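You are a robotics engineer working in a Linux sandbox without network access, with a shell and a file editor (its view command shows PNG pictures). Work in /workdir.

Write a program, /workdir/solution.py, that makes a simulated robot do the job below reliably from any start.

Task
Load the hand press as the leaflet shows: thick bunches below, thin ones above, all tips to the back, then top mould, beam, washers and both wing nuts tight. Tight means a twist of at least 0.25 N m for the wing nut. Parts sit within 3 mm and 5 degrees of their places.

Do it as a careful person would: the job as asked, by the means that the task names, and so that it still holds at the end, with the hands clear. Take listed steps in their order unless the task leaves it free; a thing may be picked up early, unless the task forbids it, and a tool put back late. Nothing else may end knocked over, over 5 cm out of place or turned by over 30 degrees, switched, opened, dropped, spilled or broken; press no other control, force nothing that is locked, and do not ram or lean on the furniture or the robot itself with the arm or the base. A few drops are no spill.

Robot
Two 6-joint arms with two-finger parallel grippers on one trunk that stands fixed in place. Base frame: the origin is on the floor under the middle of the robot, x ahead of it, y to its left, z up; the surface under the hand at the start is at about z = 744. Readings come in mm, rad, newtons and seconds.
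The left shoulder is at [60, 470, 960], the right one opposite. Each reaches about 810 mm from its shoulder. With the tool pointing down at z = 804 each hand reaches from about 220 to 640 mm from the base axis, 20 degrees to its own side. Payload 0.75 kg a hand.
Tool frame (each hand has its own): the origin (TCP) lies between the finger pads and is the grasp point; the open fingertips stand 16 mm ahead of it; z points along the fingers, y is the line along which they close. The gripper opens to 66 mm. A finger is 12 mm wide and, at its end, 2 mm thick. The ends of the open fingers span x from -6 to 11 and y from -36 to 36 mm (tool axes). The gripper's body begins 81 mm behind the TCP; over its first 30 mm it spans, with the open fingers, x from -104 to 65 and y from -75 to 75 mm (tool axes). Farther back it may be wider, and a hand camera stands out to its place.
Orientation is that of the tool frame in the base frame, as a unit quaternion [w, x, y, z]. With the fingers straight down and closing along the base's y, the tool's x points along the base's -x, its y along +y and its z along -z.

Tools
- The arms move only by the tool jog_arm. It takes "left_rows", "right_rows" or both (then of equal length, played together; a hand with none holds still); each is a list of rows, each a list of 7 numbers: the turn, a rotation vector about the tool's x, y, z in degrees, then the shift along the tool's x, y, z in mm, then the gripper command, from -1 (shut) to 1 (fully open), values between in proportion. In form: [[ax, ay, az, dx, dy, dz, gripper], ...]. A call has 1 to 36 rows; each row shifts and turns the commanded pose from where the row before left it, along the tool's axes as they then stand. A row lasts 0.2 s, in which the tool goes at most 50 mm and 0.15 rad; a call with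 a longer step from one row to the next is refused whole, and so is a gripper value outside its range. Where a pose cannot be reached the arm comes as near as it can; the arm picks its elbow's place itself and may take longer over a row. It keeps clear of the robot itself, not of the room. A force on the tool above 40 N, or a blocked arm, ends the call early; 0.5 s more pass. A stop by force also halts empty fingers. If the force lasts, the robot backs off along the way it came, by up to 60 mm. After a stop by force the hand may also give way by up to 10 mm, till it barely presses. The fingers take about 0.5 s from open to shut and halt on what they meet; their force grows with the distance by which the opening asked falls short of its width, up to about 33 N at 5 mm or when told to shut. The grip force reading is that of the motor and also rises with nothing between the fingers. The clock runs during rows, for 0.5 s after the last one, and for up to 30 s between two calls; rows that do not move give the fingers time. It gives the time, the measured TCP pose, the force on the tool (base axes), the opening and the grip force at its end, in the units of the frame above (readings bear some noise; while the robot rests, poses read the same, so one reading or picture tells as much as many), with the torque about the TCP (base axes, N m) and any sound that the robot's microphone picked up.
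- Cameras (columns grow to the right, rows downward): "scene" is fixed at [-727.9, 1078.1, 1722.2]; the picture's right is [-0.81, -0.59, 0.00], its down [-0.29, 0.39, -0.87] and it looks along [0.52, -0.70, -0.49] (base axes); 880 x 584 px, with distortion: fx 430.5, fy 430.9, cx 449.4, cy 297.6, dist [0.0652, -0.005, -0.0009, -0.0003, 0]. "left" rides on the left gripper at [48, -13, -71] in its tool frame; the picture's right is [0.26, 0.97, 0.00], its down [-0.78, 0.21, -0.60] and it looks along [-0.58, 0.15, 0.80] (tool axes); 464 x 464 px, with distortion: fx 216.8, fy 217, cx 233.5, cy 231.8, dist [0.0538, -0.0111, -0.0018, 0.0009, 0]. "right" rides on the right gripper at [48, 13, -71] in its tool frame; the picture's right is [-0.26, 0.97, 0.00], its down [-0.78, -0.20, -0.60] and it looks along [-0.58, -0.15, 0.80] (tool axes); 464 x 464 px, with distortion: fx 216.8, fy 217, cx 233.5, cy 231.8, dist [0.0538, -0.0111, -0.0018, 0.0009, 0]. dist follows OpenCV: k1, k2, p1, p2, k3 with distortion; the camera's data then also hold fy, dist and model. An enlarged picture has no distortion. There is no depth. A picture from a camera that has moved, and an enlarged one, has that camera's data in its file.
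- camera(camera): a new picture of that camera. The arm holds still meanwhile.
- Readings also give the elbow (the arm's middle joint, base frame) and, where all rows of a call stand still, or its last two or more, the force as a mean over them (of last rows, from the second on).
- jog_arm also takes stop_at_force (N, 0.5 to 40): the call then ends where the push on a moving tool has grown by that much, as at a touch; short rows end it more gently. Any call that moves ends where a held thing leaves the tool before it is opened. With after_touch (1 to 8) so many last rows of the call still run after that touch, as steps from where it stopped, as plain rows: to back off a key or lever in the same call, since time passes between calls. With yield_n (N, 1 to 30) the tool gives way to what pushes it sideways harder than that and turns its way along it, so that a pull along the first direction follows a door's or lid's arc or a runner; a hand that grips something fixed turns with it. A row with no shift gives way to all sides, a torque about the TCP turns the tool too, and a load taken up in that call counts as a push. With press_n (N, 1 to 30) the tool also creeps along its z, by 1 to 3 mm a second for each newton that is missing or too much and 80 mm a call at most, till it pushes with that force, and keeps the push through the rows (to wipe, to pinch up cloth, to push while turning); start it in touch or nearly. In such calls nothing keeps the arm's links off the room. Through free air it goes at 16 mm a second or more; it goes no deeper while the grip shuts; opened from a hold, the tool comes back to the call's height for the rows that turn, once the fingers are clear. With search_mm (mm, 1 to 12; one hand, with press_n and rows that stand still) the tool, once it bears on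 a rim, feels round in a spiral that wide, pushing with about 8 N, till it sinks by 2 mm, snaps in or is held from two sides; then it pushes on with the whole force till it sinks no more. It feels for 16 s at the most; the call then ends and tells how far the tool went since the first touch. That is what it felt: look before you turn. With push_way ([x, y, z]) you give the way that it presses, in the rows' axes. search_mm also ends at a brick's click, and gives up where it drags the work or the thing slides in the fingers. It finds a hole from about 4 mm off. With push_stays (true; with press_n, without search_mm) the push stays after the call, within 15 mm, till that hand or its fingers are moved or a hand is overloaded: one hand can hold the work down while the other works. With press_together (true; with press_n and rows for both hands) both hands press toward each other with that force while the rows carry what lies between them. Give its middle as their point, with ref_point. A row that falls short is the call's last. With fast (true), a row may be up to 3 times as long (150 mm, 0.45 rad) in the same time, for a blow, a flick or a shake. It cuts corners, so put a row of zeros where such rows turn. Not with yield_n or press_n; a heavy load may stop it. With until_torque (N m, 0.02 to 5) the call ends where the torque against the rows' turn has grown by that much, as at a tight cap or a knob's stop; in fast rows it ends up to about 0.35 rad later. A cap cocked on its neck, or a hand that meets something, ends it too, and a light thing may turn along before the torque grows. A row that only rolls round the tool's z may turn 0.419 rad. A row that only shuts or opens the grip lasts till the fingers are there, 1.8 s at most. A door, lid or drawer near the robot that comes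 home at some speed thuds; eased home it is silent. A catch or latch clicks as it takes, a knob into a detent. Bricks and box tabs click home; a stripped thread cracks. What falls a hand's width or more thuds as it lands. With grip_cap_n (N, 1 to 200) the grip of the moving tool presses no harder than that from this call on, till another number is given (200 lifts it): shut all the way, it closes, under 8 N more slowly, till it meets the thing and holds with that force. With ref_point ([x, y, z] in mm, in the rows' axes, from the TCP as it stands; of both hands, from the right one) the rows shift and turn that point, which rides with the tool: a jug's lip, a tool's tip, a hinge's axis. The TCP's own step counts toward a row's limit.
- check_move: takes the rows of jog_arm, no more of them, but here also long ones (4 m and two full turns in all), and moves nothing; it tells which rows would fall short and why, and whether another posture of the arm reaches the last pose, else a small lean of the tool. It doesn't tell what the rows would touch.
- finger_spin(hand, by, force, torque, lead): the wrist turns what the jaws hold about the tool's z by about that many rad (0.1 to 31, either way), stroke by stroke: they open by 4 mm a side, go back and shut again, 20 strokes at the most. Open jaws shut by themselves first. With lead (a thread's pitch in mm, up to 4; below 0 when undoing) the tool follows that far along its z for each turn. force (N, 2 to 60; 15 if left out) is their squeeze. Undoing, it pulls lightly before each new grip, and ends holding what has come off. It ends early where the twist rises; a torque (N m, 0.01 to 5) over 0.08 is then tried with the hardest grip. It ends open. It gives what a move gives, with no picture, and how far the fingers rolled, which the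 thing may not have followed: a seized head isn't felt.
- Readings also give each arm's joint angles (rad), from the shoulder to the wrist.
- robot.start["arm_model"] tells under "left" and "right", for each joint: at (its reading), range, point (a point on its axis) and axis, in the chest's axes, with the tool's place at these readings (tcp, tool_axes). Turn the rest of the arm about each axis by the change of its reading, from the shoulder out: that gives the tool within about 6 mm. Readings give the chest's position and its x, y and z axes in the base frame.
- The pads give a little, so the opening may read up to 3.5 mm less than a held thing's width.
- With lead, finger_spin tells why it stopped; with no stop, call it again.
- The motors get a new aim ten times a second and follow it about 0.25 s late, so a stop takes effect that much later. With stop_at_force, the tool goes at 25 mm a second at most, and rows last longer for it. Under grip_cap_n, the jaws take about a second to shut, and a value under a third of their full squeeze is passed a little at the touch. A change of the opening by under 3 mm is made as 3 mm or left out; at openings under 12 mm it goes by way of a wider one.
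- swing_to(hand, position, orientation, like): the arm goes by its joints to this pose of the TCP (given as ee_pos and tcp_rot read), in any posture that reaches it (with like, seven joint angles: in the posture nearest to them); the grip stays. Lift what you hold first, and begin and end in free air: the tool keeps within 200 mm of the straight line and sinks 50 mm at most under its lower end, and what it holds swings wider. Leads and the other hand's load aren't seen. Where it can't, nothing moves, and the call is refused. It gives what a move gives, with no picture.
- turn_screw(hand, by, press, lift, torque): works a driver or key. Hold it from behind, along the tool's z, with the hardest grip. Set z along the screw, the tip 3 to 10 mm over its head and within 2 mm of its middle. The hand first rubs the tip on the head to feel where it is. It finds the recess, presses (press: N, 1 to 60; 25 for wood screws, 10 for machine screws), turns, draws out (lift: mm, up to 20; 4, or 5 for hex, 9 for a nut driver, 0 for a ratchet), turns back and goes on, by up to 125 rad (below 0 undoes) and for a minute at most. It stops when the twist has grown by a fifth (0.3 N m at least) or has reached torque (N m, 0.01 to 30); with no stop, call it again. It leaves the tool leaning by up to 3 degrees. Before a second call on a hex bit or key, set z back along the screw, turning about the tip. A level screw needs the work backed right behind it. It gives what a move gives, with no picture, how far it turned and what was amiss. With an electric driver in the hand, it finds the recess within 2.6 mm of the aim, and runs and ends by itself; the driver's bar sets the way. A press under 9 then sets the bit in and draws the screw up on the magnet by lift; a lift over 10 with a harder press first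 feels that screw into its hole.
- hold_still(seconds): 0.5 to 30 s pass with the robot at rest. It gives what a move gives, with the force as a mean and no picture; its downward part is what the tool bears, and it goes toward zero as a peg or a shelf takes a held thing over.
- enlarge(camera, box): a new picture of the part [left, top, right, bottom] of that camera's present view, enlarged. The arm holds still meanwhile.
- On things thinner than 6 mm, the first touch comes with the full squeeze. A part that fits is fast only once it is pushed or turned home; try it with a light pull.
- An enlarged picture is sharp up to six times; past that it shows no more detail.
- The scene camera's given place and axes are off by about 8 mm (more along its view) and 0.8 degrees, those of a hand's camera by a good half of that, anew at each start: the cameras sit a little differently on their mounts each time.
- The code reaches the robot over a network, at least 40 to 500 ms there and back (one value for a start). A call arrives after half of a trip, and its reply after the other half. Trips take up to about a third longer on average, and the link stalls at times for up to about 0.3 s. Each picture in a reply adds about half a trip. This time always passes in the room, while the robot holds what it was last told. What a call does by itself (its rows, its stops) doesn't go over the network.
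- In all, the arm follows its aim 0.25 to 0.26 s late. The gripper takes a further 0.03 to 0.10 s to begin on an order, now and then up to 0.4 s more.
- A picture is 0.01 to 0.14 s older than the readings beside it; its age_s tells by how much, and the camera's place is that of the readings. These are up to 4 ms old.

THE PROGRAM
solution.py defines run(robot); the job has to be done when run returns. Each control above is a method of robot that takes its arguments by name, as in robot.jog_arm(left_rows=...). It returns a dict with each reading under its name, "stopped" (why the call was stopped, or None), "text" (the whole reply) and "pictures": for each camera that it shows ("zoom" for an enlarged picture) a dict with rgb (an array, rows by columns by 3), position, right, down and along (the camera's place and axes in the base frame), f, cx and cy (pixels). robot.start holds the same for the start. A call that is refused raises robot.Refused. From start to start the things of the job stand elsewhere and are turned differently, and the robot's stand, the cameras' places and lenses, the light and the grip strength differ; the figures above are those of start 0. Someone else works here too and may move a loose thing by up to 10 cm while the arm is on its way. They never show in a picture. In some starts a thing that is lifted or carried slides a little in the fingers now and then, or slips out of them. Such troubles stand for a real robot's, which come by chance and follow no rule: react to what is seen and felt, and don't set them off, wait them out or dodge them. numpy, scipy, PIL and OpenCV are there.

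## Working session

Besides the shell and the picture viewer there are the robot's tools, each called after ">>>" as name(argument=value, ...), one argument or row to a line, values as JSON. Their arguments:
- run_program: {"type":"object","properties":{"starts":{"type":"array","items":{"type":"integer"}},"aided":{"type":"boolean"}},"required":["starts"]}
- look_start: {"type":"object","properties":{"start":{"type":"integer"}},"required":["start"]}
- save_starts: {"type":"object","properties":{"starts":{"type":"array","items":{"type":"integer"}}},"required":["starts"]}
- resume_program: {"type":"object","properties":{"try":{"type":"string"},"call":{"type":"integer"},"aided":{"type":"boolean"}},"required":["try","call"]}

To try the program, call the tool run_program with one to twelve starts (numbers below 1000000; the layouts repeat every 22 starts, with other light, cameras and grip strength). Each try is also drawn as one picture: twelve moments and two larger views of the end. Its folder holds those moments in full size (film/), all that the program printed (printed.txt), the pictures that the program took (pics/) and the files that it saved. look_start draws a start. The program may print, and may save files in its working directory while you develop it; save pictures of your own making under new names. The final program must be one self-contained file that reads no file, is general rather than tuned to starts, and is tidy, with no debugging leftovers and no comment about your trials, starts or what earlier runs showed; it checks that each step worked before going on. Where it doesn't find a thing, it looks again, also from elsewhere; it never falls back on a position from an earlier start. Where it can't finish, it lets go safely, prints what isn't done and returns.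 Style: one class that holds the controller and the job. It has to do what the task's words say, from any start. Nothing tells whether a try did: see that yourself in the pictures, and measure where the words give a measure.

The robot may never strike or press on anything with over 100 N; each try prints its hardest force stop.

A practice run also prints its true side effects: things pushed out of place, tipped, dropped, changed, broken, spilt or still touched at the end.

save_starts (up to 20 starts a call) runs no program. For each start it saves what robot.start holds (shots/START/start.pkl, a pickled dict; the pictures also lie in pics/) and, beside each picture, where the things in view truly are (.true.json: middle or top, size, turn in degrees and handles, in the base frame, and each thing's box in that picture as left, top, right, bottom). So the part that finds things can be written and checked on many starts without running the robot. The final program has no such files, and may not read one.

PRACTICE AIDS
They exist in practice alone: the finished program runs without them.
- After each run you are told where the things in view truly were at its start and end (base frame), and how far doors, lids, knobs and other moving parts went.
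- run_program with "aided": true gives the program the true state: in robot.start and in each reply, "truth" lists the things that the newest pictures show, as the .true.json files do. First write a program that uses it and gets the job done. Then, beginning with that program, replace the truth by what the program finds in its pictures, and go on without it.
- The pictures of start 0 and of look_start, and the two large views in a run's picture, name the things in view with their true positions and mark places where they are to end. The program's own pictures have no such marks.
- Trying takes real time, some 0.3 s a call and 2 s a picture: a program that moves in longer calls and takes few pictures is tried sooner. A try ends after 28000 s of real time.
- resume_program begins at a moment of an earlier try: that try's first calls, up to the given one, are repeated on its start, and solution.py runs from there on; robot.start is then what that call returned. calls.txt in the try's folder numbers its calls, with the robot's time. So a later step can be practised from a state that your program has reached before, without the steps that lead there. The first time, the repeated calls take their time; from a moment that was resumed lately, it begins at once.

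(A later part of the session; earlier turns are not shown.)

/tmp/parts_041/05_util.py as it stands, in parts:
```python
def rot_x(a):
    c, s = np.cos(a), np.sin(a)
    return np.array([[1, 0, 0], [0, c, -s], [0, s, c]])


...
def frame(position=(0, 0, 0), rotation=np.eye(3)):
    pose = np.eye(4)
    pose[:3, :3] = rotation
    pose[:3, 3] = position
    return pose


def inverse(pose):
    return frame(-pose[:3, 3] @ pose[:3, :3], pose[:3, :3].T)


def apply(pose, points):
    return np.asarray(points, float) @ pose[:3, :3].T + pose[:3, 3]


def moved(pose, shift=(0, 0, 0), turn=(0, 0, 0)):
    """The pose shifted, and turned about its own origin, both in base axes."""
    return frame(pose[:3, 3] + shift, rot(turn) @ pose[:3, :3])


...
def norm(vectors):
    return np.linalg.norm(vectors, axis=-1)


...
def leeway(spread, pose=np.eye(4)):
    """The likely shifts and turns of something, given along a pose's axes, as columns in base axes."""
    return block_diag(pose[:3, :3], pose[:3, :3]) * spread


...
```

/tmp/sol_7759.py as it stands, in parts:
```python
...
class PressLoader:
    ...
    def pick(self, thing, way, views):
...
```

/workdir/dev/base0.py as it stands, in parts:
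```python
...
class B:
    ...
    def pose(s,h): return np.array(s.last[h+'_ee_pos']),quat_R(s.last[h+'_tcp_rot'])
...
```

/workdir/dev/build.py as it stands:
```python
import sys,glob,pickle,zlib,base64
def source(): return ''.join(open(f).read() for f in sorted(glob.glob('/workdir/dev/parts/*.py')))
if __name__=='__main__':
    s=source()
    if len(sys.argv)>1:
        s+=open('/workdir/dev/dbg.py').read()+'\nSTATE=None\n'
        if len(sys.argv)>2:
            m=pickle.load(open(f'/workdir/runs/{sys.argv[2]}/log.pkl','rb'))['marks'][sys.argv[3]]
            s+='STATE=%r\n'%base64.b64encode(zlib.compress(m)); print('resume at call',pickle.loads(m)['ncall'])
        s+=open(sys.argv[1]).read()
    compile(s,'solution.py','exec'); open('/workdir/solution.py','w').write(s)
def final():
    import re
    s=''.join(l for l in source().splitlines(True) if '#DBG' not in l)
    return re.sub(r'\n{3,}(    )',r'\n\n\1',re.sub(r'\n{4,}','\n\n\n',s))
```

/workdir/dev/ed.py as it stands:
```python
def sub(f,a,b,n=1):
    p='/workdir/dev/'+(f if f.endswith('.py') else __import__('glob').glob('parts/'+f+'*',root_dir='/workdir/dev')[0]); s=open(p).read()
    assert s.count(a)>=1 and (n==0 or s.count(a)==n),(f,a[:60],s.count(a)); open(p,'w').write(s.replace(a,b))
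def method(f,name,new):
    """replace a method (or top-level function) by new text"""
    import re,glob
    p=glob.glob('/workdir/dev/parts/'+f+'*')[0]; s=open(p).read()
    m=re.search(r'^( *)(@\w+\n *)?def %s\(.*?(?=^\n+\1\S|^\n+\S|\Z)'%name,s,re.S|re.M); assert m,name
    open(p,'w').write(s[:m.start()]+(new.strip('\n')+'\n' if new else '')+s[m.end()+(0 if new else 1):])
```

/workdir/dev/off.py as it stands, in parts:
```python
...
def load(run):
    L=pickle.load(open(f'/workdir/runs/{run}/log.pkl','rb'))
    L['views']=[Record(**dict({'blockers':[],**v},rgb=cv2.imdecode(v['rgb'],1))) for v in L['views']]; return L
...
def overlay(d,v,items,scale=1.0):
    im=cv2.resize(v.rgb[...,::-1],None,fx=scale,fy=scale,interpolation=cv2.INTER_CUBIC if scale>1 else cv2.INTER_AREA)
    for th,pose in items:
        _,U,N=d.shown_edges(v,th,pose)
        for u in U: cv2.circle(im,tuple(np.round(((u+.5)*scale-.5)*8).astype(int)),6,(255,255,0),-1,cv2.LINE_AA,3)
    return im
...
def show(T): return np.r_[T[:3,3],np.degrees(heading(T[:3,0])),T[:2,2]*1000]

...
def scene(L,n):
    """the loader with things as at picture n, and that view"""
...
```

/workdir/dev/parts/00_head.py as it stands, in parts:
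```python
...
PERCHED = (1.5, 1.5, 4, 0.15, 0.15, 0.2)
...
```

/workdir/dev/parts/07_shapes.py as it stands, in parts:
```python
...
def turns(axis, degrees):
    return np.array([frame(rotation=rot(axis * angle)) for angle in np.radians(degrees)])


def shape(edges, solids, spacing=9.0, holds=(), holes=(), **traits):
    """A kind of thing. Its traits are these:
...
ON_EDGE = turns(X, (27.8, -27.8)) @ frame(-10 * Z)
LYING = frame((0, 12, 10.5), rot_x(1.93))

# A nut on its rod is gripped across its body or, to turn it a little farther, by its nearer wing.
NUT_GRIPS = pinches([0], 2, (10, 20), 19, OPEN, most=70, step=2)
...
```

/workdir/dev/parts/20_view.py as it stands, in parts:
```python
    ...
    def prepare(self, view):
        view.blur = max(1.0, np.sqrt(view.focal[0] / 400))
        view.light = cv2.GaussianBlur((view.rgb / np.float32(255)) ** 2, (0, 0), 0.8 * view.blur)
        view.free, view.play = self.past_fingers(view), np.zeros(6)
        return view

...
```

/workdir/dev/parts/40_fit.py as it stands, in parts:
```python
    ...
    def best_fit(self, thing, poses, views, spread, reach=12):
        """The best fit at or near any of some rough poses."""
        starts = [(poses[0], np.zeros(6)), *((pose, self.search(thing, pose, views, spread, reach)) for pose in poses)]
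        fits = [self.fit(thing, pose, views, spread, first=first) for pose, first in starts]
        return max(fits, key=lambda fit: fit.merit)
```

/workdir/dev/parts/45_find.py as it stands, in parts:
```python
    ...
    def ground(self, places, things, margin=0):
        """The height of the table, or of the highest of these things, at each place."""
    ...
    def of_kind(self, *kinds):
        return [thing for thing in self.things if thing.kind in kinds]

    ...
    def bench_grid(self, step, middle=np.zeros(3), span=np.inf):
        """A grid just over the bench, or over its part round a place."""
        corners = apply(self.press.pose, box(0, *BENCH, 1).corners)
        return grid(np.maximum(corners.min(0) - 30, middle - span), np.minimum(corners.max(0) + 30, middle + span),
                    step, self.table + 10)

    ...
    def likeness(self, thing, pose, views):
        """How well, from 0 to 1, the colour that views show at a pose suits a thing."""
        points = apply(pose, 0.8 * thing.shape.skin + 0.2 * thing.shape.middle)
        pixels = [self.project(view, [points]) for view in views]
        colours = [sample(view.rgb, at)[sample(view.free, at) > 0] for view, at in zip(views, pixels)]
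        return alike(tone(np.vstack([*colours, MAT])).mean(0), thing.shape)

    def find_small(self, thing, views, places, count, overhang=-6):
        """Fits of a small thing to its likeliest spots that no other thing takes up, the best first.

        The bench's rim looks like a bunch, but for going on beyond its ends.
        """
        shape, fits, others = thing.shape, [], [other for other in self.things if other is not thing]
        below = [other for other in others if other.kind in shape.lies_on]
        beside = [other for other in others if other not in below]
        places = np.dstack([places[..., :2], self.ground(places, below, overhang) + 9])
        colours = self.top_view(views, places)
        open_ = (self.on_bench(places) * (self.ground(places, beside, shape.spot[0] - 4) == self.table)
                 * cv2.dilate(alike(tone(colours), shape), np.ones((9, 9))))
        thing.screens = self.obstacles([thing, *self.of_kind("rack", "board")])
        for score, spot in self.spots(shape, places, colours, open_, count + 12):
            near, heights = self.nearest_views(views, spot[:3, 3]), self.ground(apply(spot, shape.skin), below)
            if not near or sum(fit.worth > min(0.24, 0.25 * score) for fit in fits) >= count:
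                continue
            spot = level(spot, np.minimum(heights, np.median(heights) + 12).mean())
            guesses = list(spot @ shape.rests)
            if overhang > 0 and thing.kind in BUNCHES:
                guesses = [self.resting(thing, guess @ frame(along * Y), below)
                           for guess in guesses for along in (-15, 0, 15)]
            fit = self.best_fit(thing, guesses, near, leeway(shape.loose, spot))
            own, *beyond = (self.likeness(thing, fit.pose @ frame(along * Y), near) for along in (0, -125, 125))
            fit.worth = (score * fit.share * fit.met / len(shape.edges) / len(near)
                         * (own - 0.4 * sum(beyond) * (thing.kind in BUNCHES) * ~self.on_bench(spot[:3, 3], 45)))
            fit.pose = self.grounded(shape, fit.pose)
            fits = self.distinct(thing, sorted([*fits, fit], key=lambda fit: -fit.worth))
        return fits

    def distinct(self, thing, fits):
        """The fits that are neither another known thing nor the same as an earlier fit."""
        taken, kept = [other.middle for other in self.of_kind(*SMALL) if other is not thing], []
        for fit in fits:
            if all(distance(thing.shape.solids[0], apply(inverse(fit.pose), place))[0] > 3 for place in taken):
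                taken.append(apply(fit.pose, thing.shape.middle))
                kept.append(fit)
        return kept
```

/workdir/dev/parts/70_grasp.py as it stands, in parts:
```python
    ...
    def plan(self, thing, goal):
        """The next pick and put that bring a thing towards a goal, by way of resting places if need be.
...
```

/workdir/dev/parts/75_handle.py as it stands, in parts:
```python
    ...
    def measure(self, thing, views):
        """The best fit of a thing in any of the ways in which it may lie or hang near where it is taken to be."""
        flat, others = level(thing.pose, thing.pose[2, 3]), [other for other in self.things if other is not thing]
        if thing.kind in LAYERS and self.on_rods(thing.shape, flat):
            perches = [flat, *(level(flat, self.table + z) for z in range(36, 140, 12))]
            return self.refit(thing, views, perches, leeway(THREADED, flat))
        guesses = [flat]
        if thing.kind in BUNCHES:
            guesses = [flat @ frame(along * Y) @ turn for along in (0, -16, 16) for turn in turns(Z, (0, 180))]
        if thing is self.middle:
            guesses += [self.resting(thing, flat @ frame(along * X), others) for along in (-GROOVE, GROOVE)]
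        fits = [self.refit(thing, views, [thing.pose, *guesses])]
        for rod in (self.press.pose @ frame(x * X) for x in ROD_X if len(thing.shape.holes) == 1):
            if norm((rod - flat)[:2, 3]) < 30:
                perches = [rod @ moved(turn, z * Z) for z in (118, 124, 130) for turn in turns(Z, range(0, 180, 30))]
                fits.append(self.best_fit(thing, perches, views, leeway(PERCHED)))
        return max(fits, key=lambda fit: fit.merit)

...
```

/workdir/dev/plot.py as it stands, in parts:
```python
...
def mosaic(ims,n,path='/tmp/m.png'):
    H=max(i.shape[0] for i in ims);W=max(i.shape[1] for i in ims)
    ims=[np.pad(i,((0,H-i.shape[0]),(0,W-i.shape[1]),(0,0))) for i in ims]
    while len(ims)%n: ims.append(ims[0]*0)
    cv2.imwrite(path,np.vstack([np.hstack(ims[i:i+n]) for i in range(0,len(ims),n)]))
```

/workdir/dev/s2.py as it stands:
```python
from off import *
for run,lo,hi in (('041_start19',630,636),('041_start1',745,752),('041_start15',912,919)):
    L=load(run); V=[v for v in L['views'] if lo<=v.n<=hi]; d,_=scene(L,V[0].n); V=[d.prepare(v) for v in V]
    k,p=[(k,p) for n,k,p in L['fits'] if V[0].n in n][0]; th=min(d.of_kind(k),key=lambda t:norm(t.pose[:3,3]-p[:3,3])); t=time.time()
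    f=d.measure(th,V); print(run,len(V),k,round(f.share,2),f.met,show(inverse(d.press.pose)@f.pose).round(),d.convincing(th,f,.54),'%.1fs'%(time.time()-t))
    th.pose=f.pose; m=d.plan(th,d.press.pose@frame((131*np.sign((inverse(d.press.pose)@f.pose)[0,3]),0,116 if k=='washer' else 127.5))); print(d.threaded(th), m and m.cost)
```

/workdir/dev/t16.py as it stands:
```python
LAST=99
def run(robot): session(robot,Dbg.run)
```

View /tmp/m.png

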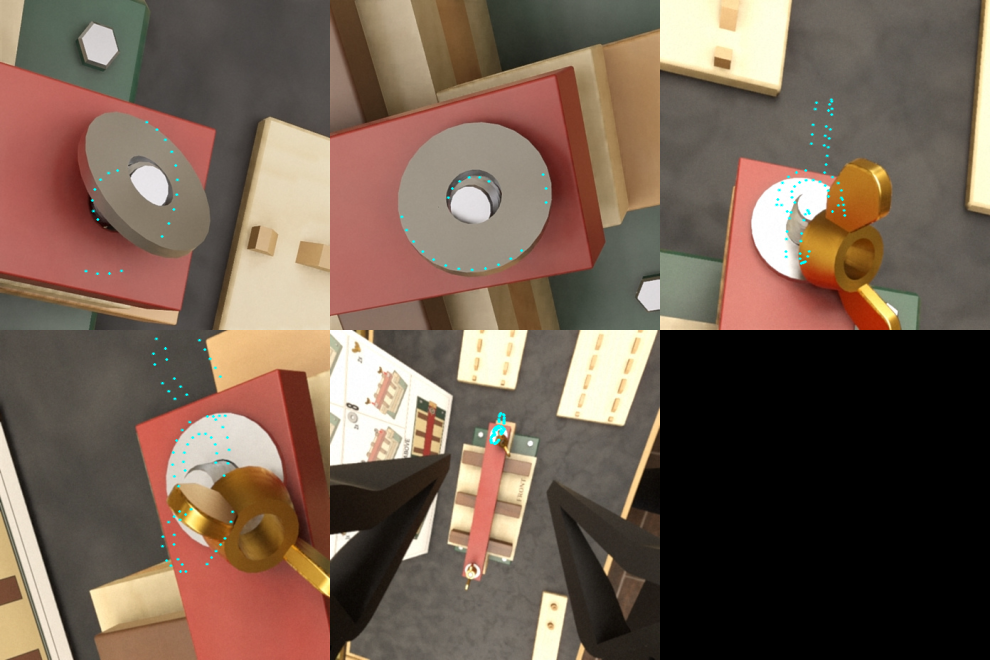

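```bash
cd /workdir/dev && cat > s4.py <<'E'
from off import *
L=load('041_start15'); V=[v for v in L['views'] if 912<=v.n<=921]; d,_=scene(L,V[0].n); V=[d.prepare(v) for v in V]
k,p=[(k,p) for n,k,p in L['fits'] if V[0].n in n][0]; th=min(d.of_kind(k),key=lambda t:norm(t.pose[:3,3]-p[:3,3])); P=inverse(d.press.pose)
sp=d.spots
def spots(*a):
    r=sp(*a); print([(round(float(s),2),*map(int,show(P@p)[:4])) for s,p in r][:6]); return r
d.spots=spots
for oh in (-6,40):
    for f in d.find_small(th,V,d.bench_grid(2,th.middle,200),1,oh)[:3]: print(oh,round(f.worth,3),round(f.share,2),show(P@f.pose).round(),d.likeness(th,f.pose,V))
R=Rotation.random(150,random_state=0).as_matrix(); R=R[R[:,2,2]>-.5]
for c in ([118,-8,133],[118,8,133],[131,15,133],[131,-15,133]):
    t=time.time(); f=d.best_fit(th,[d.press.pose@frame(c,r)@frame(-th.shape.middle) for r in R],V[:2],leeway((5,5,5,.25,.25,.25))); print(c,round(f.share,2),f.met,show(P@f.pose).round(),d.likeness(th,f.pose,V),time.time()-t)
E
./py s4.py
```

```text
[(2.22, 122, 43, 21, 159), (1.22, 214, -49, 9, 164), (1.21, 179, -33, 9, -170), (1.2, 130, -5, 127, -115), (1.02, 164, -48, 9, 114), (0.75, 198, -31, 9, -105)]
-6 0.072 0.9 [ 115.  -22.   91. -180.  -10.  997.] 0.13805079363671746
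-6 0.043 1.0 [ 119.   37.   12.  -86.  -97. -195.] 0.5144468668338402
-6 0.024 0.47 [ 155.  -54.    3. -118. -155.  466.] 0.6199309299515434
[(1.75, 121, -10, 140, 84), (1.24, 220, -45, 9, 174), (0.42, 117, 7, 140, -165), (0.35, 249, 26, 24, 179), (0.31, 106, -27, 140, 154), (0.27, 155, -39, 140, 84)]
40 0.042 0.86 [112. -23. 103. 179.  15. 997.] 0.29414116965679554
40 0.014 0.43 [ 272.   25.   14.  -87. -789.    6.] 0.3802193566999467
40 0.01 0.53 [ 277.   98.   10.  152. -279.   50.] 0.37019514451802826
[118, -8, 133] 0.63 94 [ 123.   -6.  122.   28. -371. -538.] 0.5950010675138349 2.760547161102295
[118, 8, 133] 0.29 20 [ 131.    6.  114.  -61. -880. -474.] 0.7376038565638489 2.8449063301086426
[131, 15, 133] 0.37 40 [ 142.    6.  120.   33. -907.  312.] 0.12010502423604409 2.908510446548462
[131, -15, 133] 0.33 22 [ 121.   -2.  110.  -89.  975. -201.] 0.8472710459602684 2.880105495452881
```

```bash
cd /workdir/dev && cat > e.py <<'E'
from ed import *
sub('45','''            fit = self.best_fit(thing, guesses, near, leeway(shape.loose, spot))
''','''            if overhang > 0 and thing.kind == "wing nut" and len(fits) < 3:
                tumbled = [frame(spot[:3, 3] + up * Z) @ TUMBLED @ frame(-shape.middle) for up in (-8, 0, 8)]
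                guesses += [self.best_fit(thing, poses, near[:3], leeway(shape.loose)).pose
                            for poses in np.reshape(tumbled, (24, -1, 4, 4))]
            fit = self.best_fit(thing, guesses, near, leeway(shape.loose, spot))
''')
sub('07','''LYING = frame((0, 12, 10.5), rot_x(1.93))
''','''LYING = frame((0, 12, 10.5), rot_x(1.93))
TUMBLED = np.array([frame(rotation=turn) for turn in Rotation.random(160, 0).as_matrix()])
''')
sub('75','''                perches = [rod @ moved(turn, z * Z) for z in (118, 124, 130) for turn in turns(Z, range(0, 180, 30))]
''','''                perches = [rod @ moved(turn, z * Z) @ frame(rotation=rot_x(tilt))
                           for z, tilt in ((119, 0), (127, 0), (129, 0.5)) for turn in turns(Z, range(0, 360, 30))]
''')
E
python3 e.py; ./py s2.py; sed -i '/^R=Rot/,$d' s4.py; cat >> s4.py <<'E'
t=time.time(); th.pose=d.find_small(th,V,d.bench_grid(2,th.middle,200),1,40)[0].pose; print(time.time()-t); f=d.measure(th,V[:2]); print(f.share,f.met,len(th.shape.edges)); th.pose=f.pose
m=d.plan(th,d.press.pose@frame((131,0,127.5))); print(m and (m.cost,m.pick.slant,m.pick.hold.width))
E
./py s4.py
```

```text
041_start19 2 washer 0.59 30 [ 132.    2.  128. -170.  236.  529.] False 0.7s
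True 20.266771545553976
041_start1 2 wing nut 0.96 167 [-131.    0.  128.   92.    5.    1.] True 1.2s
True 16.17472731648555
041_start15 2 wing nut 0.33 29 [ 128.   -1.  109.  117.   73. -340.] False 1.2s
True 49.66713505153153
[(2.22, 122, 43, 21, 159), (1.22, 214, -49, 9, 164), (1.21, 179, -33, 9, -170), (1.2, 130, -5, 127, -115), (1.02, 164, -48, 9, 114), (0.75, 198, -31, 9, -105)]
-6 0.072 0.9 [ 115.  -22.   91. -180.  -10.  997.] 0.13805079363671746
-6 0.043 1.0 [ 119.   37.   12.  -86.  -97. -195.] 0.5144468668338402
-6 0.024 0.47 [ 155.  -54.    3. -118. -155.  466.] 0.6199309299515434
[(1.75, 121, -10, 140, 84), (1.24, 220, -45, 9, 174), (0.42, 117, 7, 140, -165), (0.35, 249, 26, 24, 179), (0.31, 106, -27, 140, 154), (0.27, 155, -39, 140, 84)]
40 0.042 0.86 [112. -23. 103. 179.  15. 997.] 0.29414116965679554
40 0.022 0.24 [209. -41.  21. -47. 352. 183.] 0.9513876241242318
40 0.014 0.43 [ 272.   25.   14.  -87. -789.    6.] 0.3802193566999467
[(1.75, 121, -10, 140, 84), (1.24, 220, -45, 9, 174), (0.42, 117, 7, 140, -165), (0.35, 249, 26, 24, 179), (0.31, 106, -27, 140, 154), (0.27, 155, -39, 140, 84)]
47.07131743431091
0.5714285714285714 4 146
None
```

```bash
cd /workdir/dev && cat > s3.py <<'E'
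from off import *
ims=[]
for run,lo,hi in (('041_start19',630,636),('041_start15',912,919)):
    L=load(run); V=[v for v in L['views'] if lo<=v.n<=hi]; d,_=scene(L,V[0].n); V=[d.prepare(v) for v in V]; P=inverse(d.press.pose)
    k,p=[(k,p) for n,k,p in L['fits'] if V[0].n in n][0]; th=min(d.of_kind(k),key=lambda t:norm(t.pose[:3,3]-p[:3,3]))
    f=d.measure(th,V[:2])
    if k!='washer':
        F=[d.best_fit(th,[d.press.pose@frame([120,-10,z])@r@frame(-th.shape.middle)],V,leeway(th.shape.loose)) for r in TUMBLED for z in (125,133)]
        F=sorted(F,key=lambda f:-f.met)[:12]; print([f.met for f in F])
        for _ in range(2): F=[d.best_fit(th,[f.pose],V,leeway(th.shape.loose)) for f in F]; print([f.met for f in F])
        f=max(F,key=lambda f:f.met)
    for _ in range(3): f=d.best_fit(th,[f.pose],V,leeway(PERCHED)); print(round(f.share,2),f.met,show(P@f.pose).round())
    ims+=[overlay(d,v,[(th,f.pose)],260/len(v.rgb)) for v in V]
mosaic(ims,4)
E
./py s3.py
```

```text
0.57 29 [ 132.    2.  128. -171.  247.  552.]
0.57 29 [ 132.    2.  128. -171.  248.  555.]
0.57 29 [ 132.    2.  128. -171.  248.  555.]
[np.int64(142), np.int64(98), np.int64(76), np.int64(75), np.int64(74), np.int64(69), np.int64(66), np.int64(65), np.int64(65), np.int64(64), np.int64(63), np.int64(63)]
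[np.int64(144), np.int64(144), np.int64(79), np.int64(54), np.int64(75), np.int64(79), np.int64(65), np.int64(67), np.int64(63), np.int64(59), np.int64(58), np.int64(58)]
[np.int64(144), np.int64(144), np.int64(64), np.int64(58), np.int64(76), np.int64(62), np.int64(49), np.int64(67), np.int64(65), np.int64(49), np.int64(58), np.int64(58)]
0.91 144 [ 123.   -6.  125.   34. -476. -537.]
0.91 144 [ 123.   -6.  125.   34. -476. -537.]
0.91 144 [ 123.   -6.  125.   34. -476. -537.]
```

View /tmp/m.png

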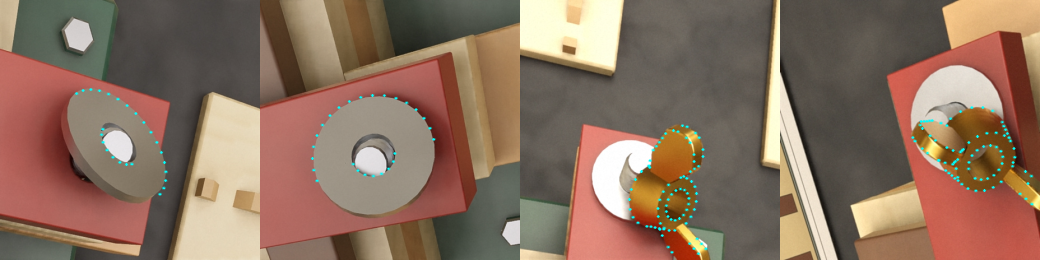

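```bash
cd /workdir/dev && cat > e.py <<'E'
from ed import *
sub('45','''            if overhang > 0 and thing.kind == "wing nut" and len(fits) < 3:
                tumbled = [frame(spot[:3, 3] + up * Z) @ TUMBLED @ frame(-shape.middle) for up in (-8, 0, 8)]
                guesses += [self.best_fit(thing, poses, near[:3], leeway(shape.loose)).pose
                            for poses in np.reshape(tumbled, (24, -1, 4, 4))]
''','''            if overhang > 0 and thing.kind == "wing nut" and len(fits) < 2:
                guesses += self.tumbled(thing, spot[:3, 3], near[:3])
''')
sub('45','''    def distinct(''','''    def tumbled(self, thing, place, views):
        """The likeliest poses of a small thing that may lie any way up on a place."""
        poses = [frame(place + up * Z, turn) @ frame(-thing.shape.middle)
                 for up in (10, 18) for turn in Rotation.random(160, up).as_matrix()]
        for count in (12, 4):
            fits = [self.best_fit(thing, [pose], views, leeway(thing.shape.loose)) for pose in poses]
            poses = [fit.pose for fit in sorted(fits, key=lambda fit: -fit.met)[:count]]
        return poses

    def distinct(''')
sub('07','''TUMBLED = np.array([frame(rotation=turn) for turn in Rotation.random(160, 0).as_matrix()])
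''','')
sub('45','''        The bench's rim looks like a bunch, but for going on beyond its ends.
''','''        With an overhang, the thing may lean on what it lies on or jut out that far from it.
        The bench's rim looks like a bunch, but for going on beyond its ends.
''')
E
python3 e.py; ./py s4.py | tail -7;  python3 -c "import scipy; print(scipy.__version__)"
```

```text
40 0.042 0.86 [112. -23. 103. 179.  15. 997.] 0.29414116965679554
40 0.035 0.24 [ 216.  -51.   22. -170. -473.  709.] 0.9951277769150115
40 0.014 0.43 [ 272.   25.   14.  -87. -789.    6.] 0.3802193566999467
[(1.75, 121, -10, 140, 84), (1.24, 220, -45, 9, 174), (0.42, 117, 7, 140, -165), (0.35, 249, 26, 24, 179), (0.31, 106, -27, 140, 154), (0.27, 155, -39, 140, 84)]
34.02445197105408
0.5714285714285714 4 146
None
1.16.1
```

```bash
cd /workdir/dev && head -3 s4.py > s5.py; cat >> s5.py <<'E'
d.measure(th,V[:2]); tb=d.tumbled
def tumbled(t,p,v):
    r=tb(t,p,v); print(apply(P,p).round(),len(v),[(int(f.met),int(f.merit)) for f in [d.fit(t,x,v,leeway(t.shape.loose)) for x in r]],show(P@r[0]).round()); return r
d.tumbled=tumbled
f=d.find_small(th,V,d.bench_grid(2,th.middle,200),1,40)[0]; print(f.worth,show(P@f.pose).round())
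th.pose=f.pose; m=d.plan(th,d.press.pose@frame((131,0,127.5))); print(m and (m.cost,m.pick.slant,m.pick.hold.width))
E
./py s5.py
```

```text
[122. -11.  91.] 3 [(86, -62), (73, -23), (66, -116), (57, -69)] [ 119.   -9.  124. -131. -504. -129.]
[221. -46.  -0.] 2 [(36, -190), (31, -209), (34, -234), (33, -173)] [ 219.  -48.   13. -128. -453.  735.]
0.041671367931376546 [112. -23. 103. 179.  15. 997.]
None
```

```bash
cd /workdir/dev && cat > e.py <<'E'
from ed import *
sub('45','self.tumbled(thing, spot[:3, 3], near[:3])','self.tumbled(thing, np.r_[spot[:2, 3], self.ground(spot[None, :3, 3], below)], near[:3])')
E
python3 e.py; ./py s5.py
```

```text
[122. -11. 118.] 3 [(195, 125), (197, 131), (195, 125), (196, 128)] [ 123.   -6.  125.   34. -478. -537.]
0.38629183359852237 [ 123.   -6.  124. -146. -477. -537.]
(np.float64(36.87054909126036), 0.0, 20)
```

```bash
cd /workdir/dev && cat > e.py <<'E'
from ed import *
sub('45','''                guesses += self.tumbled(thing, np.r_[spot[:2, 3], self.ground(spot[None, :3, 3], below)], near[:3])
''','''                foot = np.r_[spot[:2, 3], self.ground(spot[None, :3, 3], below)]
                guesses += self.tumbled(thing, foot, near[:3])
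''')
E
python3 e.py; python3 build.py t16.py
```

```text
(no output)
```

>>> run_program(
  starts=[20,21,23,35,37,41,27,29,31,36,34,24],
  aided=false,
)

```text
start 20: the program ran to its end; ended at 2902 s after 1111 calls; force stops 3, the hardest at 40 N; side effects: none; picture: runs/046_start20/film.png
truly, at the start (base frame, mm): middle mould middle [362.0, -64.0, 759.0], turned -91.0 degrees; top mould middle [614.0, 371.0, 763.0], turned -80.0 degrees; press beam middle [453.0, 365.0, 756.0], turned -87.0 degrees; thick bunch middle [602.0, -288.0, 764.0], turned -6.0 degrees; thick bunch middle [598.0, -324.0, 764.0], turned -6.0 degrees; thick bunch middle [594.0, -360.0, 764.0], turned 174.0 degrees; thick bunch middle [591.0, -396.0, 764.0], turned -6.0 degrees; thick bunch middle [445.0, -175.0, 756.0], turned 88.0 degrees; thick bunch middle [583.0, -467.0, 764.0], turned 174.0 degrees; thin bunch middle [675.0, -552.0, 754.0], turned -32.0 degrees; thin bunch middle [616.0, -233.0, 754.0], turned 0.0 degrees; thin bunch middle [399.0, -352.0, 762.0], turned -7.0 degrees; thin bunch middle [395.0, -388.0, 762.0], turned 173.0 degrees; thin bunch middle [393.0, -535.0, 754.0], turned 176.0 degrees; thin bunch middle [386.0, -459.0, 762.0], turned -7.0 degrees; press washer middle [354.0, 270.0, 763.0], turned -91.0 degrees
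truly, at the end (base frame, mm): middle mould middle [576.0, -36.0, 795.0], turned -92.0 degrees; top mould middle [575.0, -36.0, 825.0], turned -91.0 degrees; press beam middle [575.0, -37.0, 852.0], turned -91.0 degrees; press washer middle [579.0, 95.0, 863.0], turned -44.0 degrees; wing nut middle [580.0, 95.0, 876.0], turned -82.0 degrees; wing nut middle [573.0, -167.0, 876.0], turned -98.0 degrees; thin bunch board middle [397.0, -369.0, 752.0], turned -97.0 degrees; wing nut board middle [356.0, 310.0, 756.0], turned -92.0 degrees; thick bunch board middle [592.0, -377.0, 753.0], turned -96.0 degrees; green-banded sampler cigar middle [398.0, 834.0, 763.0], turned 179.0 degrees
The press is loaded and both wing nuts are tight.

start 21: the program ran to its end; ended at 2824 s after 1016 calls; force stops 3, the hardest at 40 N; side effects: none; picture: runs/046_start21/film.png
truly, at the start (base frame, mm): middle mould middle [348.0, -42.0, 759.0], turned -94.0 degrees; top mould middle [644.0, 355.0, 763.0], turned 59.0 degrees; press beam middle [429.0, 316.0, 756.0], turned -97.0 degrees; thick bunch middle [511.0, -299.0, 764.0], turned -4.0 degrees; thick bunch middle [596.0, -449.0, 760.0], turned -40.0 degrees; thick bunch middle [506.0, -371.0, 764.0], turned 176.0 degrees; thick bunch middle [564.0, -256.0, 756.0], turned 177.0 degrees; thick bunch middle [521.0, -553.0, 756.0], turned 168.0 degrees; thick bunch middle [361.0, -397.0, 765.0], turned 175.0 degrees; thin bunch middle [331.0, -287.0, 762.0], turned 176.0 degrees; thin bunch middle [329.0, -323.0, 762.0], turned -4.0 degrees; thin bunch middle [327.0, -359.0, 762.0], turned -4.0 degrees; thin bunch middle [421.0, -579.0, 754.0], turned -86.0 degrees; thin bunch middle [268.0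, -506.0, 758.0], turned -76.0 degrees; thin bunch middle [228.0, -340.0, 754.0], turned 96.0 degrees; press washer middle [351.0, 322.0, 763.0], turned -93.0 degrees
truly, at the end (base frame, mm): middle mould middle [537.0, -55.0, 795.0], turned -94.0 degrees; top mould middle [536.0, -56.0, 825.0], turned -94.0 degrees; press beam middle [537.0, -55.0, 852.0], turned -94.0 degrees; press washer middle [528.0, -186.0, 863.0], turned 12.0 degrees; press washer middle [546.0, 76.0, 863.0], turned -8.0 degrees; wing nut middle [546.0, 76.0, 876.0], turned 3.0 degrees; wing nut middle [528.0, -186.0, 876.0], turned 66.0 degrees; thin bunch board middle [325.0, -377.0, 752.0], turned -94.0 degrees; wing nut board middle [353.0, 362.0, 756.0], turned -94.0 degrees; thick bunch board middle [505.0, -390.0, 753.0], turned -94.0 degrees; green-banded sampler cigar middle [395.0, 821.0, 763.0], turned 176.0 degrees
The press is loaded and both wing nuts are tight.

start 23: the program ran to its end; ended at 3492 s after 1185 calls; force stops 7, the hardest at 41 N; side effects: none; picture: runs/046_start23/film.png
truly, at the start (base frame, mm): middle mould middle [374.0, 61.0, 749.0], turned -91.0 degrees; top mould middle [644.0, 465.0, 753.0], turned 96.0 degrees; press beam middle [461.0, 433.0, 746.0], turned -91.0 degrees; thick bunch middle [599.0, -142.0, 746.0], turned 4.0 degrees; thick bunch middle [550.0, -229.0, 754.0], turned -4.0 degrees; thick bunch middle [548.0, -265.0, 754.0], turned 176.0 degrees; thick bunch middle [627.0, -468.0, 746.0], turned 155.0 degrees; thick bunch middle [543.0, -337.0, 754.0], turned -4.0 degrees; thick bunch middle [247.0, -346.0, 746.0], turned -107.0 degrees; thin bunch middle [356.0, -144.0, 744.0], turned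 177.0 degrees; thin bunch middle [332.0, -216.0, 752.0], turned -8.0 degrees; thin bunch middle [418.0, -454.0, 744.0], turned 24.0 degrees; thin bunch middle [366.0, -290.0, 752.0], turned 176.0 degrees; thin bunch middle [363.0, -326.0, 752.0], turned -4.0 degrees; thin bunch middle [361.0, -362.0, 752.0], turned -4.0 degrees; press washer middle [368.0, 381.0, 753.0], turned -93.0 degrees
truly, at the end (base frame, mm): middle mould middle [576.0, 50.0, 785.0], turned -94.0 degrees; top mould middle [576.0, 51.0, 815.0], turned -94.0 degrees; press beam middle [578.0, 50.0, 842.0], turned -94.0 degrees; press washer middle [570.0, -81.0, 853.0], turned 123.0 degrees; press washer middle [585.0, 181.0, 853.0], turned -16.0 degrees; wing nut middle [569.0, -80.0, 866.0], turned 38.0 degrees; wing nut middle [586.0, 181.0, 867.0], turned -9.0 degrees; wing nut board middle [370.0, 421.0, 746.0], turned -93.0 degrees; thin bunch board middle [367.0, -273.0, 743.0], turned -94.0 degrees; thick bunch board middle [547.0, -283.0, 743.0], turned -94.0 degrees
The press is loaded and both wing nuts are tight.

start 35: the program ran to its end; ended at 3053 s after 1196 calls; force stops 6, the hardest at 98 N; side effects: none; picture: runs/046_start35/film.png
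truly, at the start (base frame, mm): middle mould middle [340.0, 139.0, 750.0], turned -80.0 degrees; top mould middle [656.0, 517.0, 754.0], turned 179.0 degrees; press beam middle [396.0, 503.0, 747.0], turned -79.0 degrees; thick bunch middle [625.0, -141.0, 755.0], turned -5.0 degrees; thick bunch middle [622.0, -177.0, 755.0], turned -5.0 degrees; thick bunch middle [619.0, -213.0, 755.0], turned 175.0 degrees; thick bunch middle [620.0, -377.0, 752.0], turned 92.0 degrees; thick bunch middle [613.0, -284.0, 755.0], turned -5.0 degrees; thick bunch middle [463.0, -388.0, 747.0], turned -162.0 degrees; thin bunch middle [381.0, -101.0, 753.0], turned 179.0 degrees; thin bunch middle [380.0, -137.0, 753.0], turned -1.0 degrees; thin bunch middle [380.0, -173.0, 753.0], turned -1.0 degrees; thin bunch middle [379.0, -209.0, 753.0], turned 179.0 degrees; thin bunch middle [378.0, -245.0, 753.0], turned -1.0 degrees; thin bunch middle [306.0, -342.0, 745.0], turned 157.0 degrees; press washer middle [302.0, 463.0, 754.0], turned -88.0 degrees
truly, at the end (base frame, mm): middle mould middle [542.0, 141.0, 786.0], turned -85.0 degrees; top mould middle [542.0, 142.0, 816.0], turned -85.0 degrees; press beam middle [544.0, 142.0, 843.0], turned 95.0 degrees; press washer middle [555.0, 12.0, 854.0], turned 133.0 degrees; press washer middle [530.0, 272.0, 854.0], turned 48.0 degrees; wing nut middle [531.0, 272.0, 868.0], turned -52.0 degrees; wing nut middle [556.0, 11.0, 868.0], turned -106.0 degrees; wing nut board middle [301.0, 503.0, 747.0], turned -88.0 degrees; thin bunch board middle [378.0, -189.0, 744.0], turned -91.0 degrees
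The press is loaded and both wing nuts are tight.

start 37: the program ran to its end; ended at 2948 s after 1235 calls; force stops 9, the hardest at 40 N; side effects: none; picture: runs/046_start37/film.png
truly, at the start (base frame, mm): middle mould middle [366.0, 146.0, 748.0], turned -89.0 degrees; top mould middle [505.0, 508.0, 752.0], turned -83.0 degrees; press beam middle [388.0, 496.0, 745.0], turned 96.0 degrees; thick bunch middle [652.0, -111.0, 753.0], turned 4.0 degrees; thick bunch middle [654.0, -147.0, 753.0], turned 4.0 degrees; thick bunch middle [570.0, -25.0, 745.0], turned 169.0 degrees; thick bunch middle [659.0, -219.0, 753.0], turned 4.0 degrees; thick bunch middle [725.0, -309.0, 753.0], turned 99.0 degrees; thick bunch middle [548.0, -387.0, 745.0], turned 32.0 degrees; thin bunch middle [404.0, -85.0, 751.0], turned -176.0 degrees; thin bunch middle [406.0, -121.0, 751.0], turned 4.0 degrees; thin bunch middle [408.0, -156.0, 751.0], turned 4.0 degrees; thin bunch middle [303.0, -157.0, 743.0], turned 99.0 degrees; thin bunch middle [413.0, -228.0, 751.0], turned 4.0 degrees; thin bunch middle [420.0, -360.0, 743.0], turned -76.0 degrees; press washer middle [320.0, 439.0, 752.0], turned -81.0 degrees
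truly, at the end (base frame, mm): middle mould middle [556.0, 162.0, 784.0], turned -85.0 degrees; top mould middle [556.0, 162.0, 814.0], turned -85.0 degrees; press beam middle [557.0, 162.0, 841.0], turned -86.0 degrees; press washer middle [567.0, 31.0, 852.0], turned -11.0 degrees; wing nut middle [568.0, 31.0, 865.0], turned 34.0 degrees; wing nut middle [546.0, 292.0, 866.0], turned 150.0 degrees; wing nut board middle [313.0, 478.0, 745.0], turned -81.0 degrees; thin bunch board middle [409.0, -174.0, 742.0], turned -86.0 degrees
The press is loaded and both wing nuts are tight.

start 41: the program ran to its end; ended at 3181 s after 1185 calls; force stops 3, the hardest at 40 N; side effects: none; picture: runs/046_start41/film.png
truly, at the start (base frame, mm): middle mould middle [372.0, 123.0, 753.0], turned -83.0 degrees; top mould middle [634.0, 516.0, 757.0], turned -154.0 degrees; press beam middle [403.0, 498.0, 750.0], turned -96.0 degrees; thick bunch middle [549.0, -99.0, 758.0], turned 0.0 degrees; thick bunch middle [549.0, -135.0, 758.0], turned 0.0 degrees; thick bunch middle [437.0, -340.0, 750.0], turned 9.0 degrees; thick bunch middle [386.0, -432.0, 750.0], turned 24.0 degrees; thick bunch middle [542.0, -277.0, 758.0], turned -89.0 degrees; thick bunch middle [711.0, -308.0, 750.0], turned -29.0 degrees; thin bunch middle [371.0, -116.0, 756.0], turned -179.0 degrees; thin bunch middle [372.0, -152.0, 756.0], turned 1.0 degrees; thin bunch middle [272.0, -297.0, 748.0], turned 89.0 degrees; thin bunch middle [374.0, -224.0, 756.0], turned -179.0 degrees; thin bunch middle [375.0, -260.0, 756.0], turned 1.0 degrees; thin bunch middle [376.0, -296.0, 756.0], turned 1.0 degrees; press washer middle [316.0, 404.0, 758.0], turned -88.0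 degrees
truly, at the end (base frame, mm): middle mould middle [554.0, 133.0, 789.0], turned -89.0 degrees; top mould middle [554.0, 133.0, 819.0], turned -88.0 degrees; press beam middle [554.0, 133.0, 846.0], turned 91.0 degrees; press washer middle [551.0, 264.0, 857.0], turned 118.0 degrees; wing nut middle [551.0, 264.0, 871.0], turned -1.0 degrees; wing nut middle [558.0, 3.0, 871.0], turned -6.0 degrees; wing nut board middle [315.0, 444.0, 750.0], turned -88.0 degrees; thin bunch board middle [373.0, -204.0, 747.0], turned -88.0 degrees
The press is loaded and both wing nuts are tight.

start 27: the program ran to its end; ended at 2956 s after 1304 calls; force stops 15, the hardest at 40 N; side effects: none; picture: runs/046_start27/film.png
truly, at the start (base frame, mm): middle mould middle [411.0, 102.0, 761.0], turned -99.0 degrees; top mould middle [744.0, 518.0, 764.0], turned 154.0 degrees; press beam middle [497.0, 506.0, 757.0], turned -96.0 degrees; thick bunch middle [541.0, -132.0, 766.0], turned -9.0 degrees; thick bunch middle [629.0, -217.0, 758.0], turned -99.0 degrees; thick bunch middle [586.0, -85.0, 758.0], turned -6.0 degrees; thick bunch middle [524.0, -239.0, 766.0], turned -9.0 degrees; thick bunch middle [284.0, -379.0, 758.0], turned -20.0 degrees; thick bunch middle [511.0, -403.0, 758.0], turned -68.0 degrees; thin bunch middle [363.0, -104.0, 764.0], turned 171.0 degrees; thin bunch middle [358.0, -140.0, 764.0], turned -9.0 degrees; thin bunch middle [352.0, -176.0, 764.0], turned -9.0 degrees; thin bunch middle [346.0, -211.0, 764.0], turned 171.0 degrees; thin bunch middle [341.0, -247.0, 764.0], turned -9.0 degrees; thin bunch middle [403.0, -357.0, 756.0], turned 80.0 degrees; press washer middle [396.0, 441.0, 765.0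], turned -91.0 degrees
truly, at the end (base frame, mm): middle mould middle [588.0, 108.0, 796.0], turned -99.0 degrees; top mould middle [588.0, 109.0, 826.0], turned -99.0 degrees; press beam middle [589.0, 107.0, 853.0], turned 81.0 degrees; press washer middle [568.0, -22.0, 865.0], turned -163.0 degrees; press washer middle [609.0, 238.0, 865.0], turned 170.0 degrees; wing nut middle [569.0, -21.0, 878.0], turned 134.0 degrees; wing nut middle [609.0, 237.0, 878.0], turned -156.0 degrees; wing nut board middle [397.0, 481.0, 757.0], turned -91.0 degrees; thin bunch board middle [348.0, -194.0, 754.0], turned -99.0 degrees; thick bunch board middle [527.0, -221.0, 755.0], turned -99.0 degrees
The press is loaded and both wing nuts are tight.

start 29: the program ran to its end; ended at 2934 s after 1180 calls; force stops 1, the hardest at 40 N; side effects: none; picture: runs/046_start29/film.png
truly, at the start (base frame, mm): middle mould middle [362.0, 119.0, 759.0], turned 95.0 degrees; top mould middle [669.0, 509.0, 763.0], turned -169.0 degrees; press beam middle [446.0, 495.0, 756.0], turned -75.0 degrees; thick bunch middle [534.0, -129.0, 764.0], turned 8.0 degrees; thick bunch middle [539.0, -165.0, 764.0], turned 8.0 degrees; thick bunch middle [544.0, -201.0, 764.0], turned -172.0 degrees; thick bunch middle [510.0, -411.0, 756.0], turned 158.0 degrees; thick bunch middle [553.0, -272.0, 764.0], turned 8.0 degrees; thick bunch middle [716.0, -244.0, 756.0], turned 20.0 degrees; thin bunch middle [367.0, -115.0, 762.0], turned -177.0 degrees; thin bunch middle [368.0, -151.0, 762.0], turned 3.0 degrees; thin bunch middle [370.0, -187.0, 762.0], turned 3.0 degrees; thin bunch middle [372.0, -223.0, 762.0], turned -177.0 degrees; thin bunch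 middle [341.0, -412.0, 754.0], turned 143.0 degrees; thin bunch middle [375.0, -295.0, 762.0], turned 3.0 degrees; press washer middle [280.0, 405.0, 763.0], turned -94.0 degrees
truly, at the end (base frame, mm): middle mould middle [543.0, 127.0, 795.0], turned -86.0 degrees; top mould middle [543.0, 128.0, 825.0], turned -86.0 degrees; press beam middle [544.0, 128.0, 852.0], turned -86.0 degrees; press washer middle [554.0, -4.0, 863.0], turned -40.0 degrees; wing nut middle [535.0, 258.0, 876.0], turned 34.0 degrees; wing nut middle [553.0, -4.0, 876.0], turned -84.0 degrees; wing nut board middle [283.0, 444.0, 756.0], turned -94.0 degrees; thin bunch board middle [371.0, -206.0, 752.0], turned -87.0 degrees; thick bunch board middle [546.0, -216.0, 753.0], turned -82.0 degrees
The press is loaded and both wing nuts are tight.

start 31: the program ran to its end; ended at 2433 s after 935 calls; force stops 0; side effects: none; picture: runs/046_start31/film.png
truly, at the start (base frame, mm): middle mould middle [291.0, 47.0, 759.0], turned -86.0 degrees; top mould middle [555.0, 501.0, 763.0], turned -76.0 degrees; press beam middle [351.0, 441.0, 756.0], turned -89.0 degrees; thick bunch middle [693.0, -247.0, 756.0], turned 95.0 degrees; thick bunch middle [472.0, -128.0, 756.0], turned 19.0 degrees; thick bunch middle [557.0, -461.0, 756.0], turned 17.0 degrees; thick bunch middle [492.0, -295.0, 764.0], turned 4.0 degrees; thick bunch middle [494.0, -330.0, 764.0], turned 4.0 degrees; thick bunch middle [497.0, -366.0, 764.0], turned -176.0 degrees; thin bunch middle [337.0, -147.0, 754.0], turned 4.0 degrees; thin bunch middle [329.0, -233.0, 762.0], turned 3.0 degrees; thin bunch middle [331.0, -269.0, 762.0], turned 3.0 degrees; thin bunch middle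 [333.0, -305.0, 762.0], turned -177.0 degrees; thin bunch middle [335.0, -341.0, 762.0], turned 3.0 degrees; thin bunch middle [313.0, -498.0, 754.0], turned 176.0 degrees; press washer middle [283.0, 336.0, 763.0], turned -84.0 degrees
truly, at the end (base frame, mm): middle mould middle [479.0, 59.0, 795.0], turned -86.0 degrees; top mould middle [479.0, 59.0, 825.0], turned -86.0 degrees; press beam middle [481.0, 58.0, 852.0], turned 94.0 degrees; press washer middle [488.0, -72.0, 863.0], turned -3.0 degrees; press washer middle [472.0, 189.0, 863.0], turned 59.0 degrees; wing nut middle [472.0, 189.0, 876.0], turned -3.0 degrees; wing nut middle [488.0, -72.0, 876.0], turned 73.0 degrees; wing nut board middle [279.0, 376.0, 756.0], turned -84.0 degrees; thin bunch board middle [332.0, -287.0, 752.0], turned -87.0 degrees; thick bunch board middle [491.0, -276.0, 753.0], turned -86.0 degrees
The press is loaded and both wing nuts are tight.

start 36: the program ran to its end; ended at 2395 s after 1019 calls; force stops 1, the hardest at 40 N; side effects: none; picture: runs/046_start36/film.png
truly, at the start (base frame, mm): middle mould middle [336.0, 225.0, 759.0], turned -99.0 degrees; top mould middle [597.0, 547.0, 763.0], turned 73.0 degrees; press beam middle [448.0, 566.0, 756.0], turned -93.0 degrees; thick bunch middle [547.0, -7.0, 766.0], turned 27.0 degrees; thick bunch middle [418.0, -336.0, 756.0], turned 88.0 degrees; thick bunch middle [505.0, -129.0, 764.0], turned 174.0 degrees; thick bunch middle [474.0, -310.0, 758.0], turned 73.0 degrees; thick bunch middle [320.0, 11.0, 756.0], turned 178.0 degrees; thick bunch middle [635.0, -313.0, 756.0], turned -87.0 degrees; thin bunch middle [301.0, -54.0, 762.0], turned 180.0 degrees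; thin bunch middle [301.0, -90.0, 762.0], turned 0.0 degrees; thin bunch middle [301.0, -126.0, 762.0], turned 0.0 degrees; thin bunch middle [301.0, -162.0, 762.0], turned 180.0 degrees; thin bunch middle [301.0, -198.0, 762.0], turned 0.0 degrees; thin bunch middle [290.0, -249.0, 763.0], turned -158.0 degrees; press washer middle [354.0, 508.0, 763.0], turned -96.0 degrees
truly, at the end (base frame, mm): middle mould middle [549.0, 185.0, 795.0], turned -96.0 degrees; top mould middle [549.0, 184.0, 825.0], turned -96.0 degrees; press beam middle [549.0, 186.0, 852.0], turned 84.0 degrees; press washer middle [563.0, 315.0, 863.0], turned 97.0 degrees; wing nut middle [564.0, 315.0, 877.0], turned -160.0 degrees; wing nut middle [535.0, 55.0, 877.0], turned -15.0 degrees; wing nut board middle [359.0, 548.0, 756.0], turned -96.0 degrees
The press is loaded and both wing nuts are tight.

start 34: the program ran to its end; ended at 3159 s after 1160 calls; force stops 9, the hardest at 40 N; side effects: none; picture: runs/046_start34/film.png
truly, at the start (base frame, mm): middle mould middle [395.0, 60.0, 761.0], turned -103.0 degrees; top mould middle [657.0, 399.0, 764.0], turned -108.0 degrees; press beam middle [512.0, 423.0, 757.0], turned -103.0 degrees; thick bunch middle [355.0, -155.0, 758.0], turned 170.0 degrees; thick bunch middle [541.0, -180.0, 758.0], turned -3.0 degrees; thick bunch middle [516.0, -366.0, 766.0], turned -8.0 degrees; thick bunch middle [443.0, -484.0, 758.0], turned 69.0 degrees; thick bunch middle [356.0, -479.0, 758.0], turned -112.0 degrees; thick bunch middle [508.0, -401.0, 766.0], turned 172.0 degrees; thin bunch middle [356.0, -196.0, 764.0], turned 172.0 degrees; thin bunch middle [351.0, -232.0, 764.0], turned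 -8.0 degrees; thin bunch middle [346.0, -268.0, 764.0], turned -8.0 degrees; thin bunch middle [340.0, -303.0, 764.0], turned 172.0 degrees; thin bunch middle [335.0, -339.0, 764.0], turned -8.0 degrees; thin bunch middle [330.0, -374.0, 764.0], turned -8.0 degrees; press washer middle [397.0, 349.0, 765.0], turned -98.0 degrees
truly, at the end (base frame, mm): middle mould middle [580.0, 17.0, 796.0], turned -99.0 degrees; top mould middle [580.0, 18.0, 826.0], turned -98.0 degrees; press beam middle [580.0, 17.0, 853.0], turned 81.0 degrees; press washer middle [600.0, 147.0, 865.0], turned 159.0 degrees; wing nut middle [600.0, 148.0, 878.0], turned -113.0 degrees; wing nut middle [561.0, -112.0, 878.0], turned 86.0 degrees; wing nut board middle [403.0, 388.0, 757.0], turned -99.0 degrees; thin bunch board middle [343.0, -286.0, 754.0], turned -98.0 degrees; thick bunch board middle [521.0, -312.0, 755.0], turned -99.0 degrees
The press is loaded and both wing nuts are tight.

start 24: the program ran to its end; ended at 3871 s after 1558 calls; force stops 6, the hardest at 40 N; side effects: none; picture: runs/046_start24/film.png
truly, at the start (base frame, mm): middle mould middle [390.0, 78.0, 755.0], turned -101.0 degrees; top mould middle [699.0, 461.0, 759.0], turned -180.0 degrees; press beam middle [469.0, 449.0, 752.0], turned -83.0 degrees; thick bunch middle [590.0, -102.0, 752.0], turned -169.0 degrees; thick bunch middle [571.0, -178.0, 760.0], turned -2.0 degrees; thick bunch middle [570.0, -214.0, 760.0], turned 178.0 degrees; thick bunch middle [414.0, -209.0, 761.0], turned -2.0 degrees; thick bunch middle [567.0, -286.0, 760.0], turned -2.0 degrees; thick bunch middle [566.0, -322.0, 760.0], turned 178.0 degrees; thin bunch middle [392.0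, -136.0, 758.0], turned 178.0 degrees; thin bunch middle [391.0, -172.0, 758.0], turned -2.0 degrees; thin bunch middle [397.0, -422.0, 750.0], turned 165.0 degrees; thin bunch middle [280.0, -343.0, 750.0], turned -93.0 degrees; thin bunch middle [388.0, -280.0, 758.0], turned -2.0 degrees; thin bunch middle [386.0, -316.0, 758.0], turned -2.0 degrees; press washer middle [370.0, 410.0, 759.0], turned -92.0 degrees
truly, at the end (base frame, mm): middle mould middle [589.0, 102.0, 791.0], turned -92.0 degrees; top mould middle [589.0, 101.0, 821.0], turned -92.0 degrees; press beam middle [590.0, 102.0, 848.0], turned -92.0 degrees; press washer middle [585.0, -29.0, 859.0], turned 171.0 degrees; press washer middle [595.0, 234.0, 859.0], turned -179.0 degrees; wing nut middle [594.0, 233.0, 872.0], turned 6.0 degrees; wing nut middle [586.0, -29.0, 872.0], turned 124.0 degrees; wing nut board middle [374.0, 449.0, 752.0], turned -92.0 degrees; thin bunch board middle [389.0, -227.0, 748.0], turned -92.0 degrees; thick bunch board middle [569.0, -233.0, 749.0], turned -92.0 degrees
The press is loaded and both wing nuts are tight.
```

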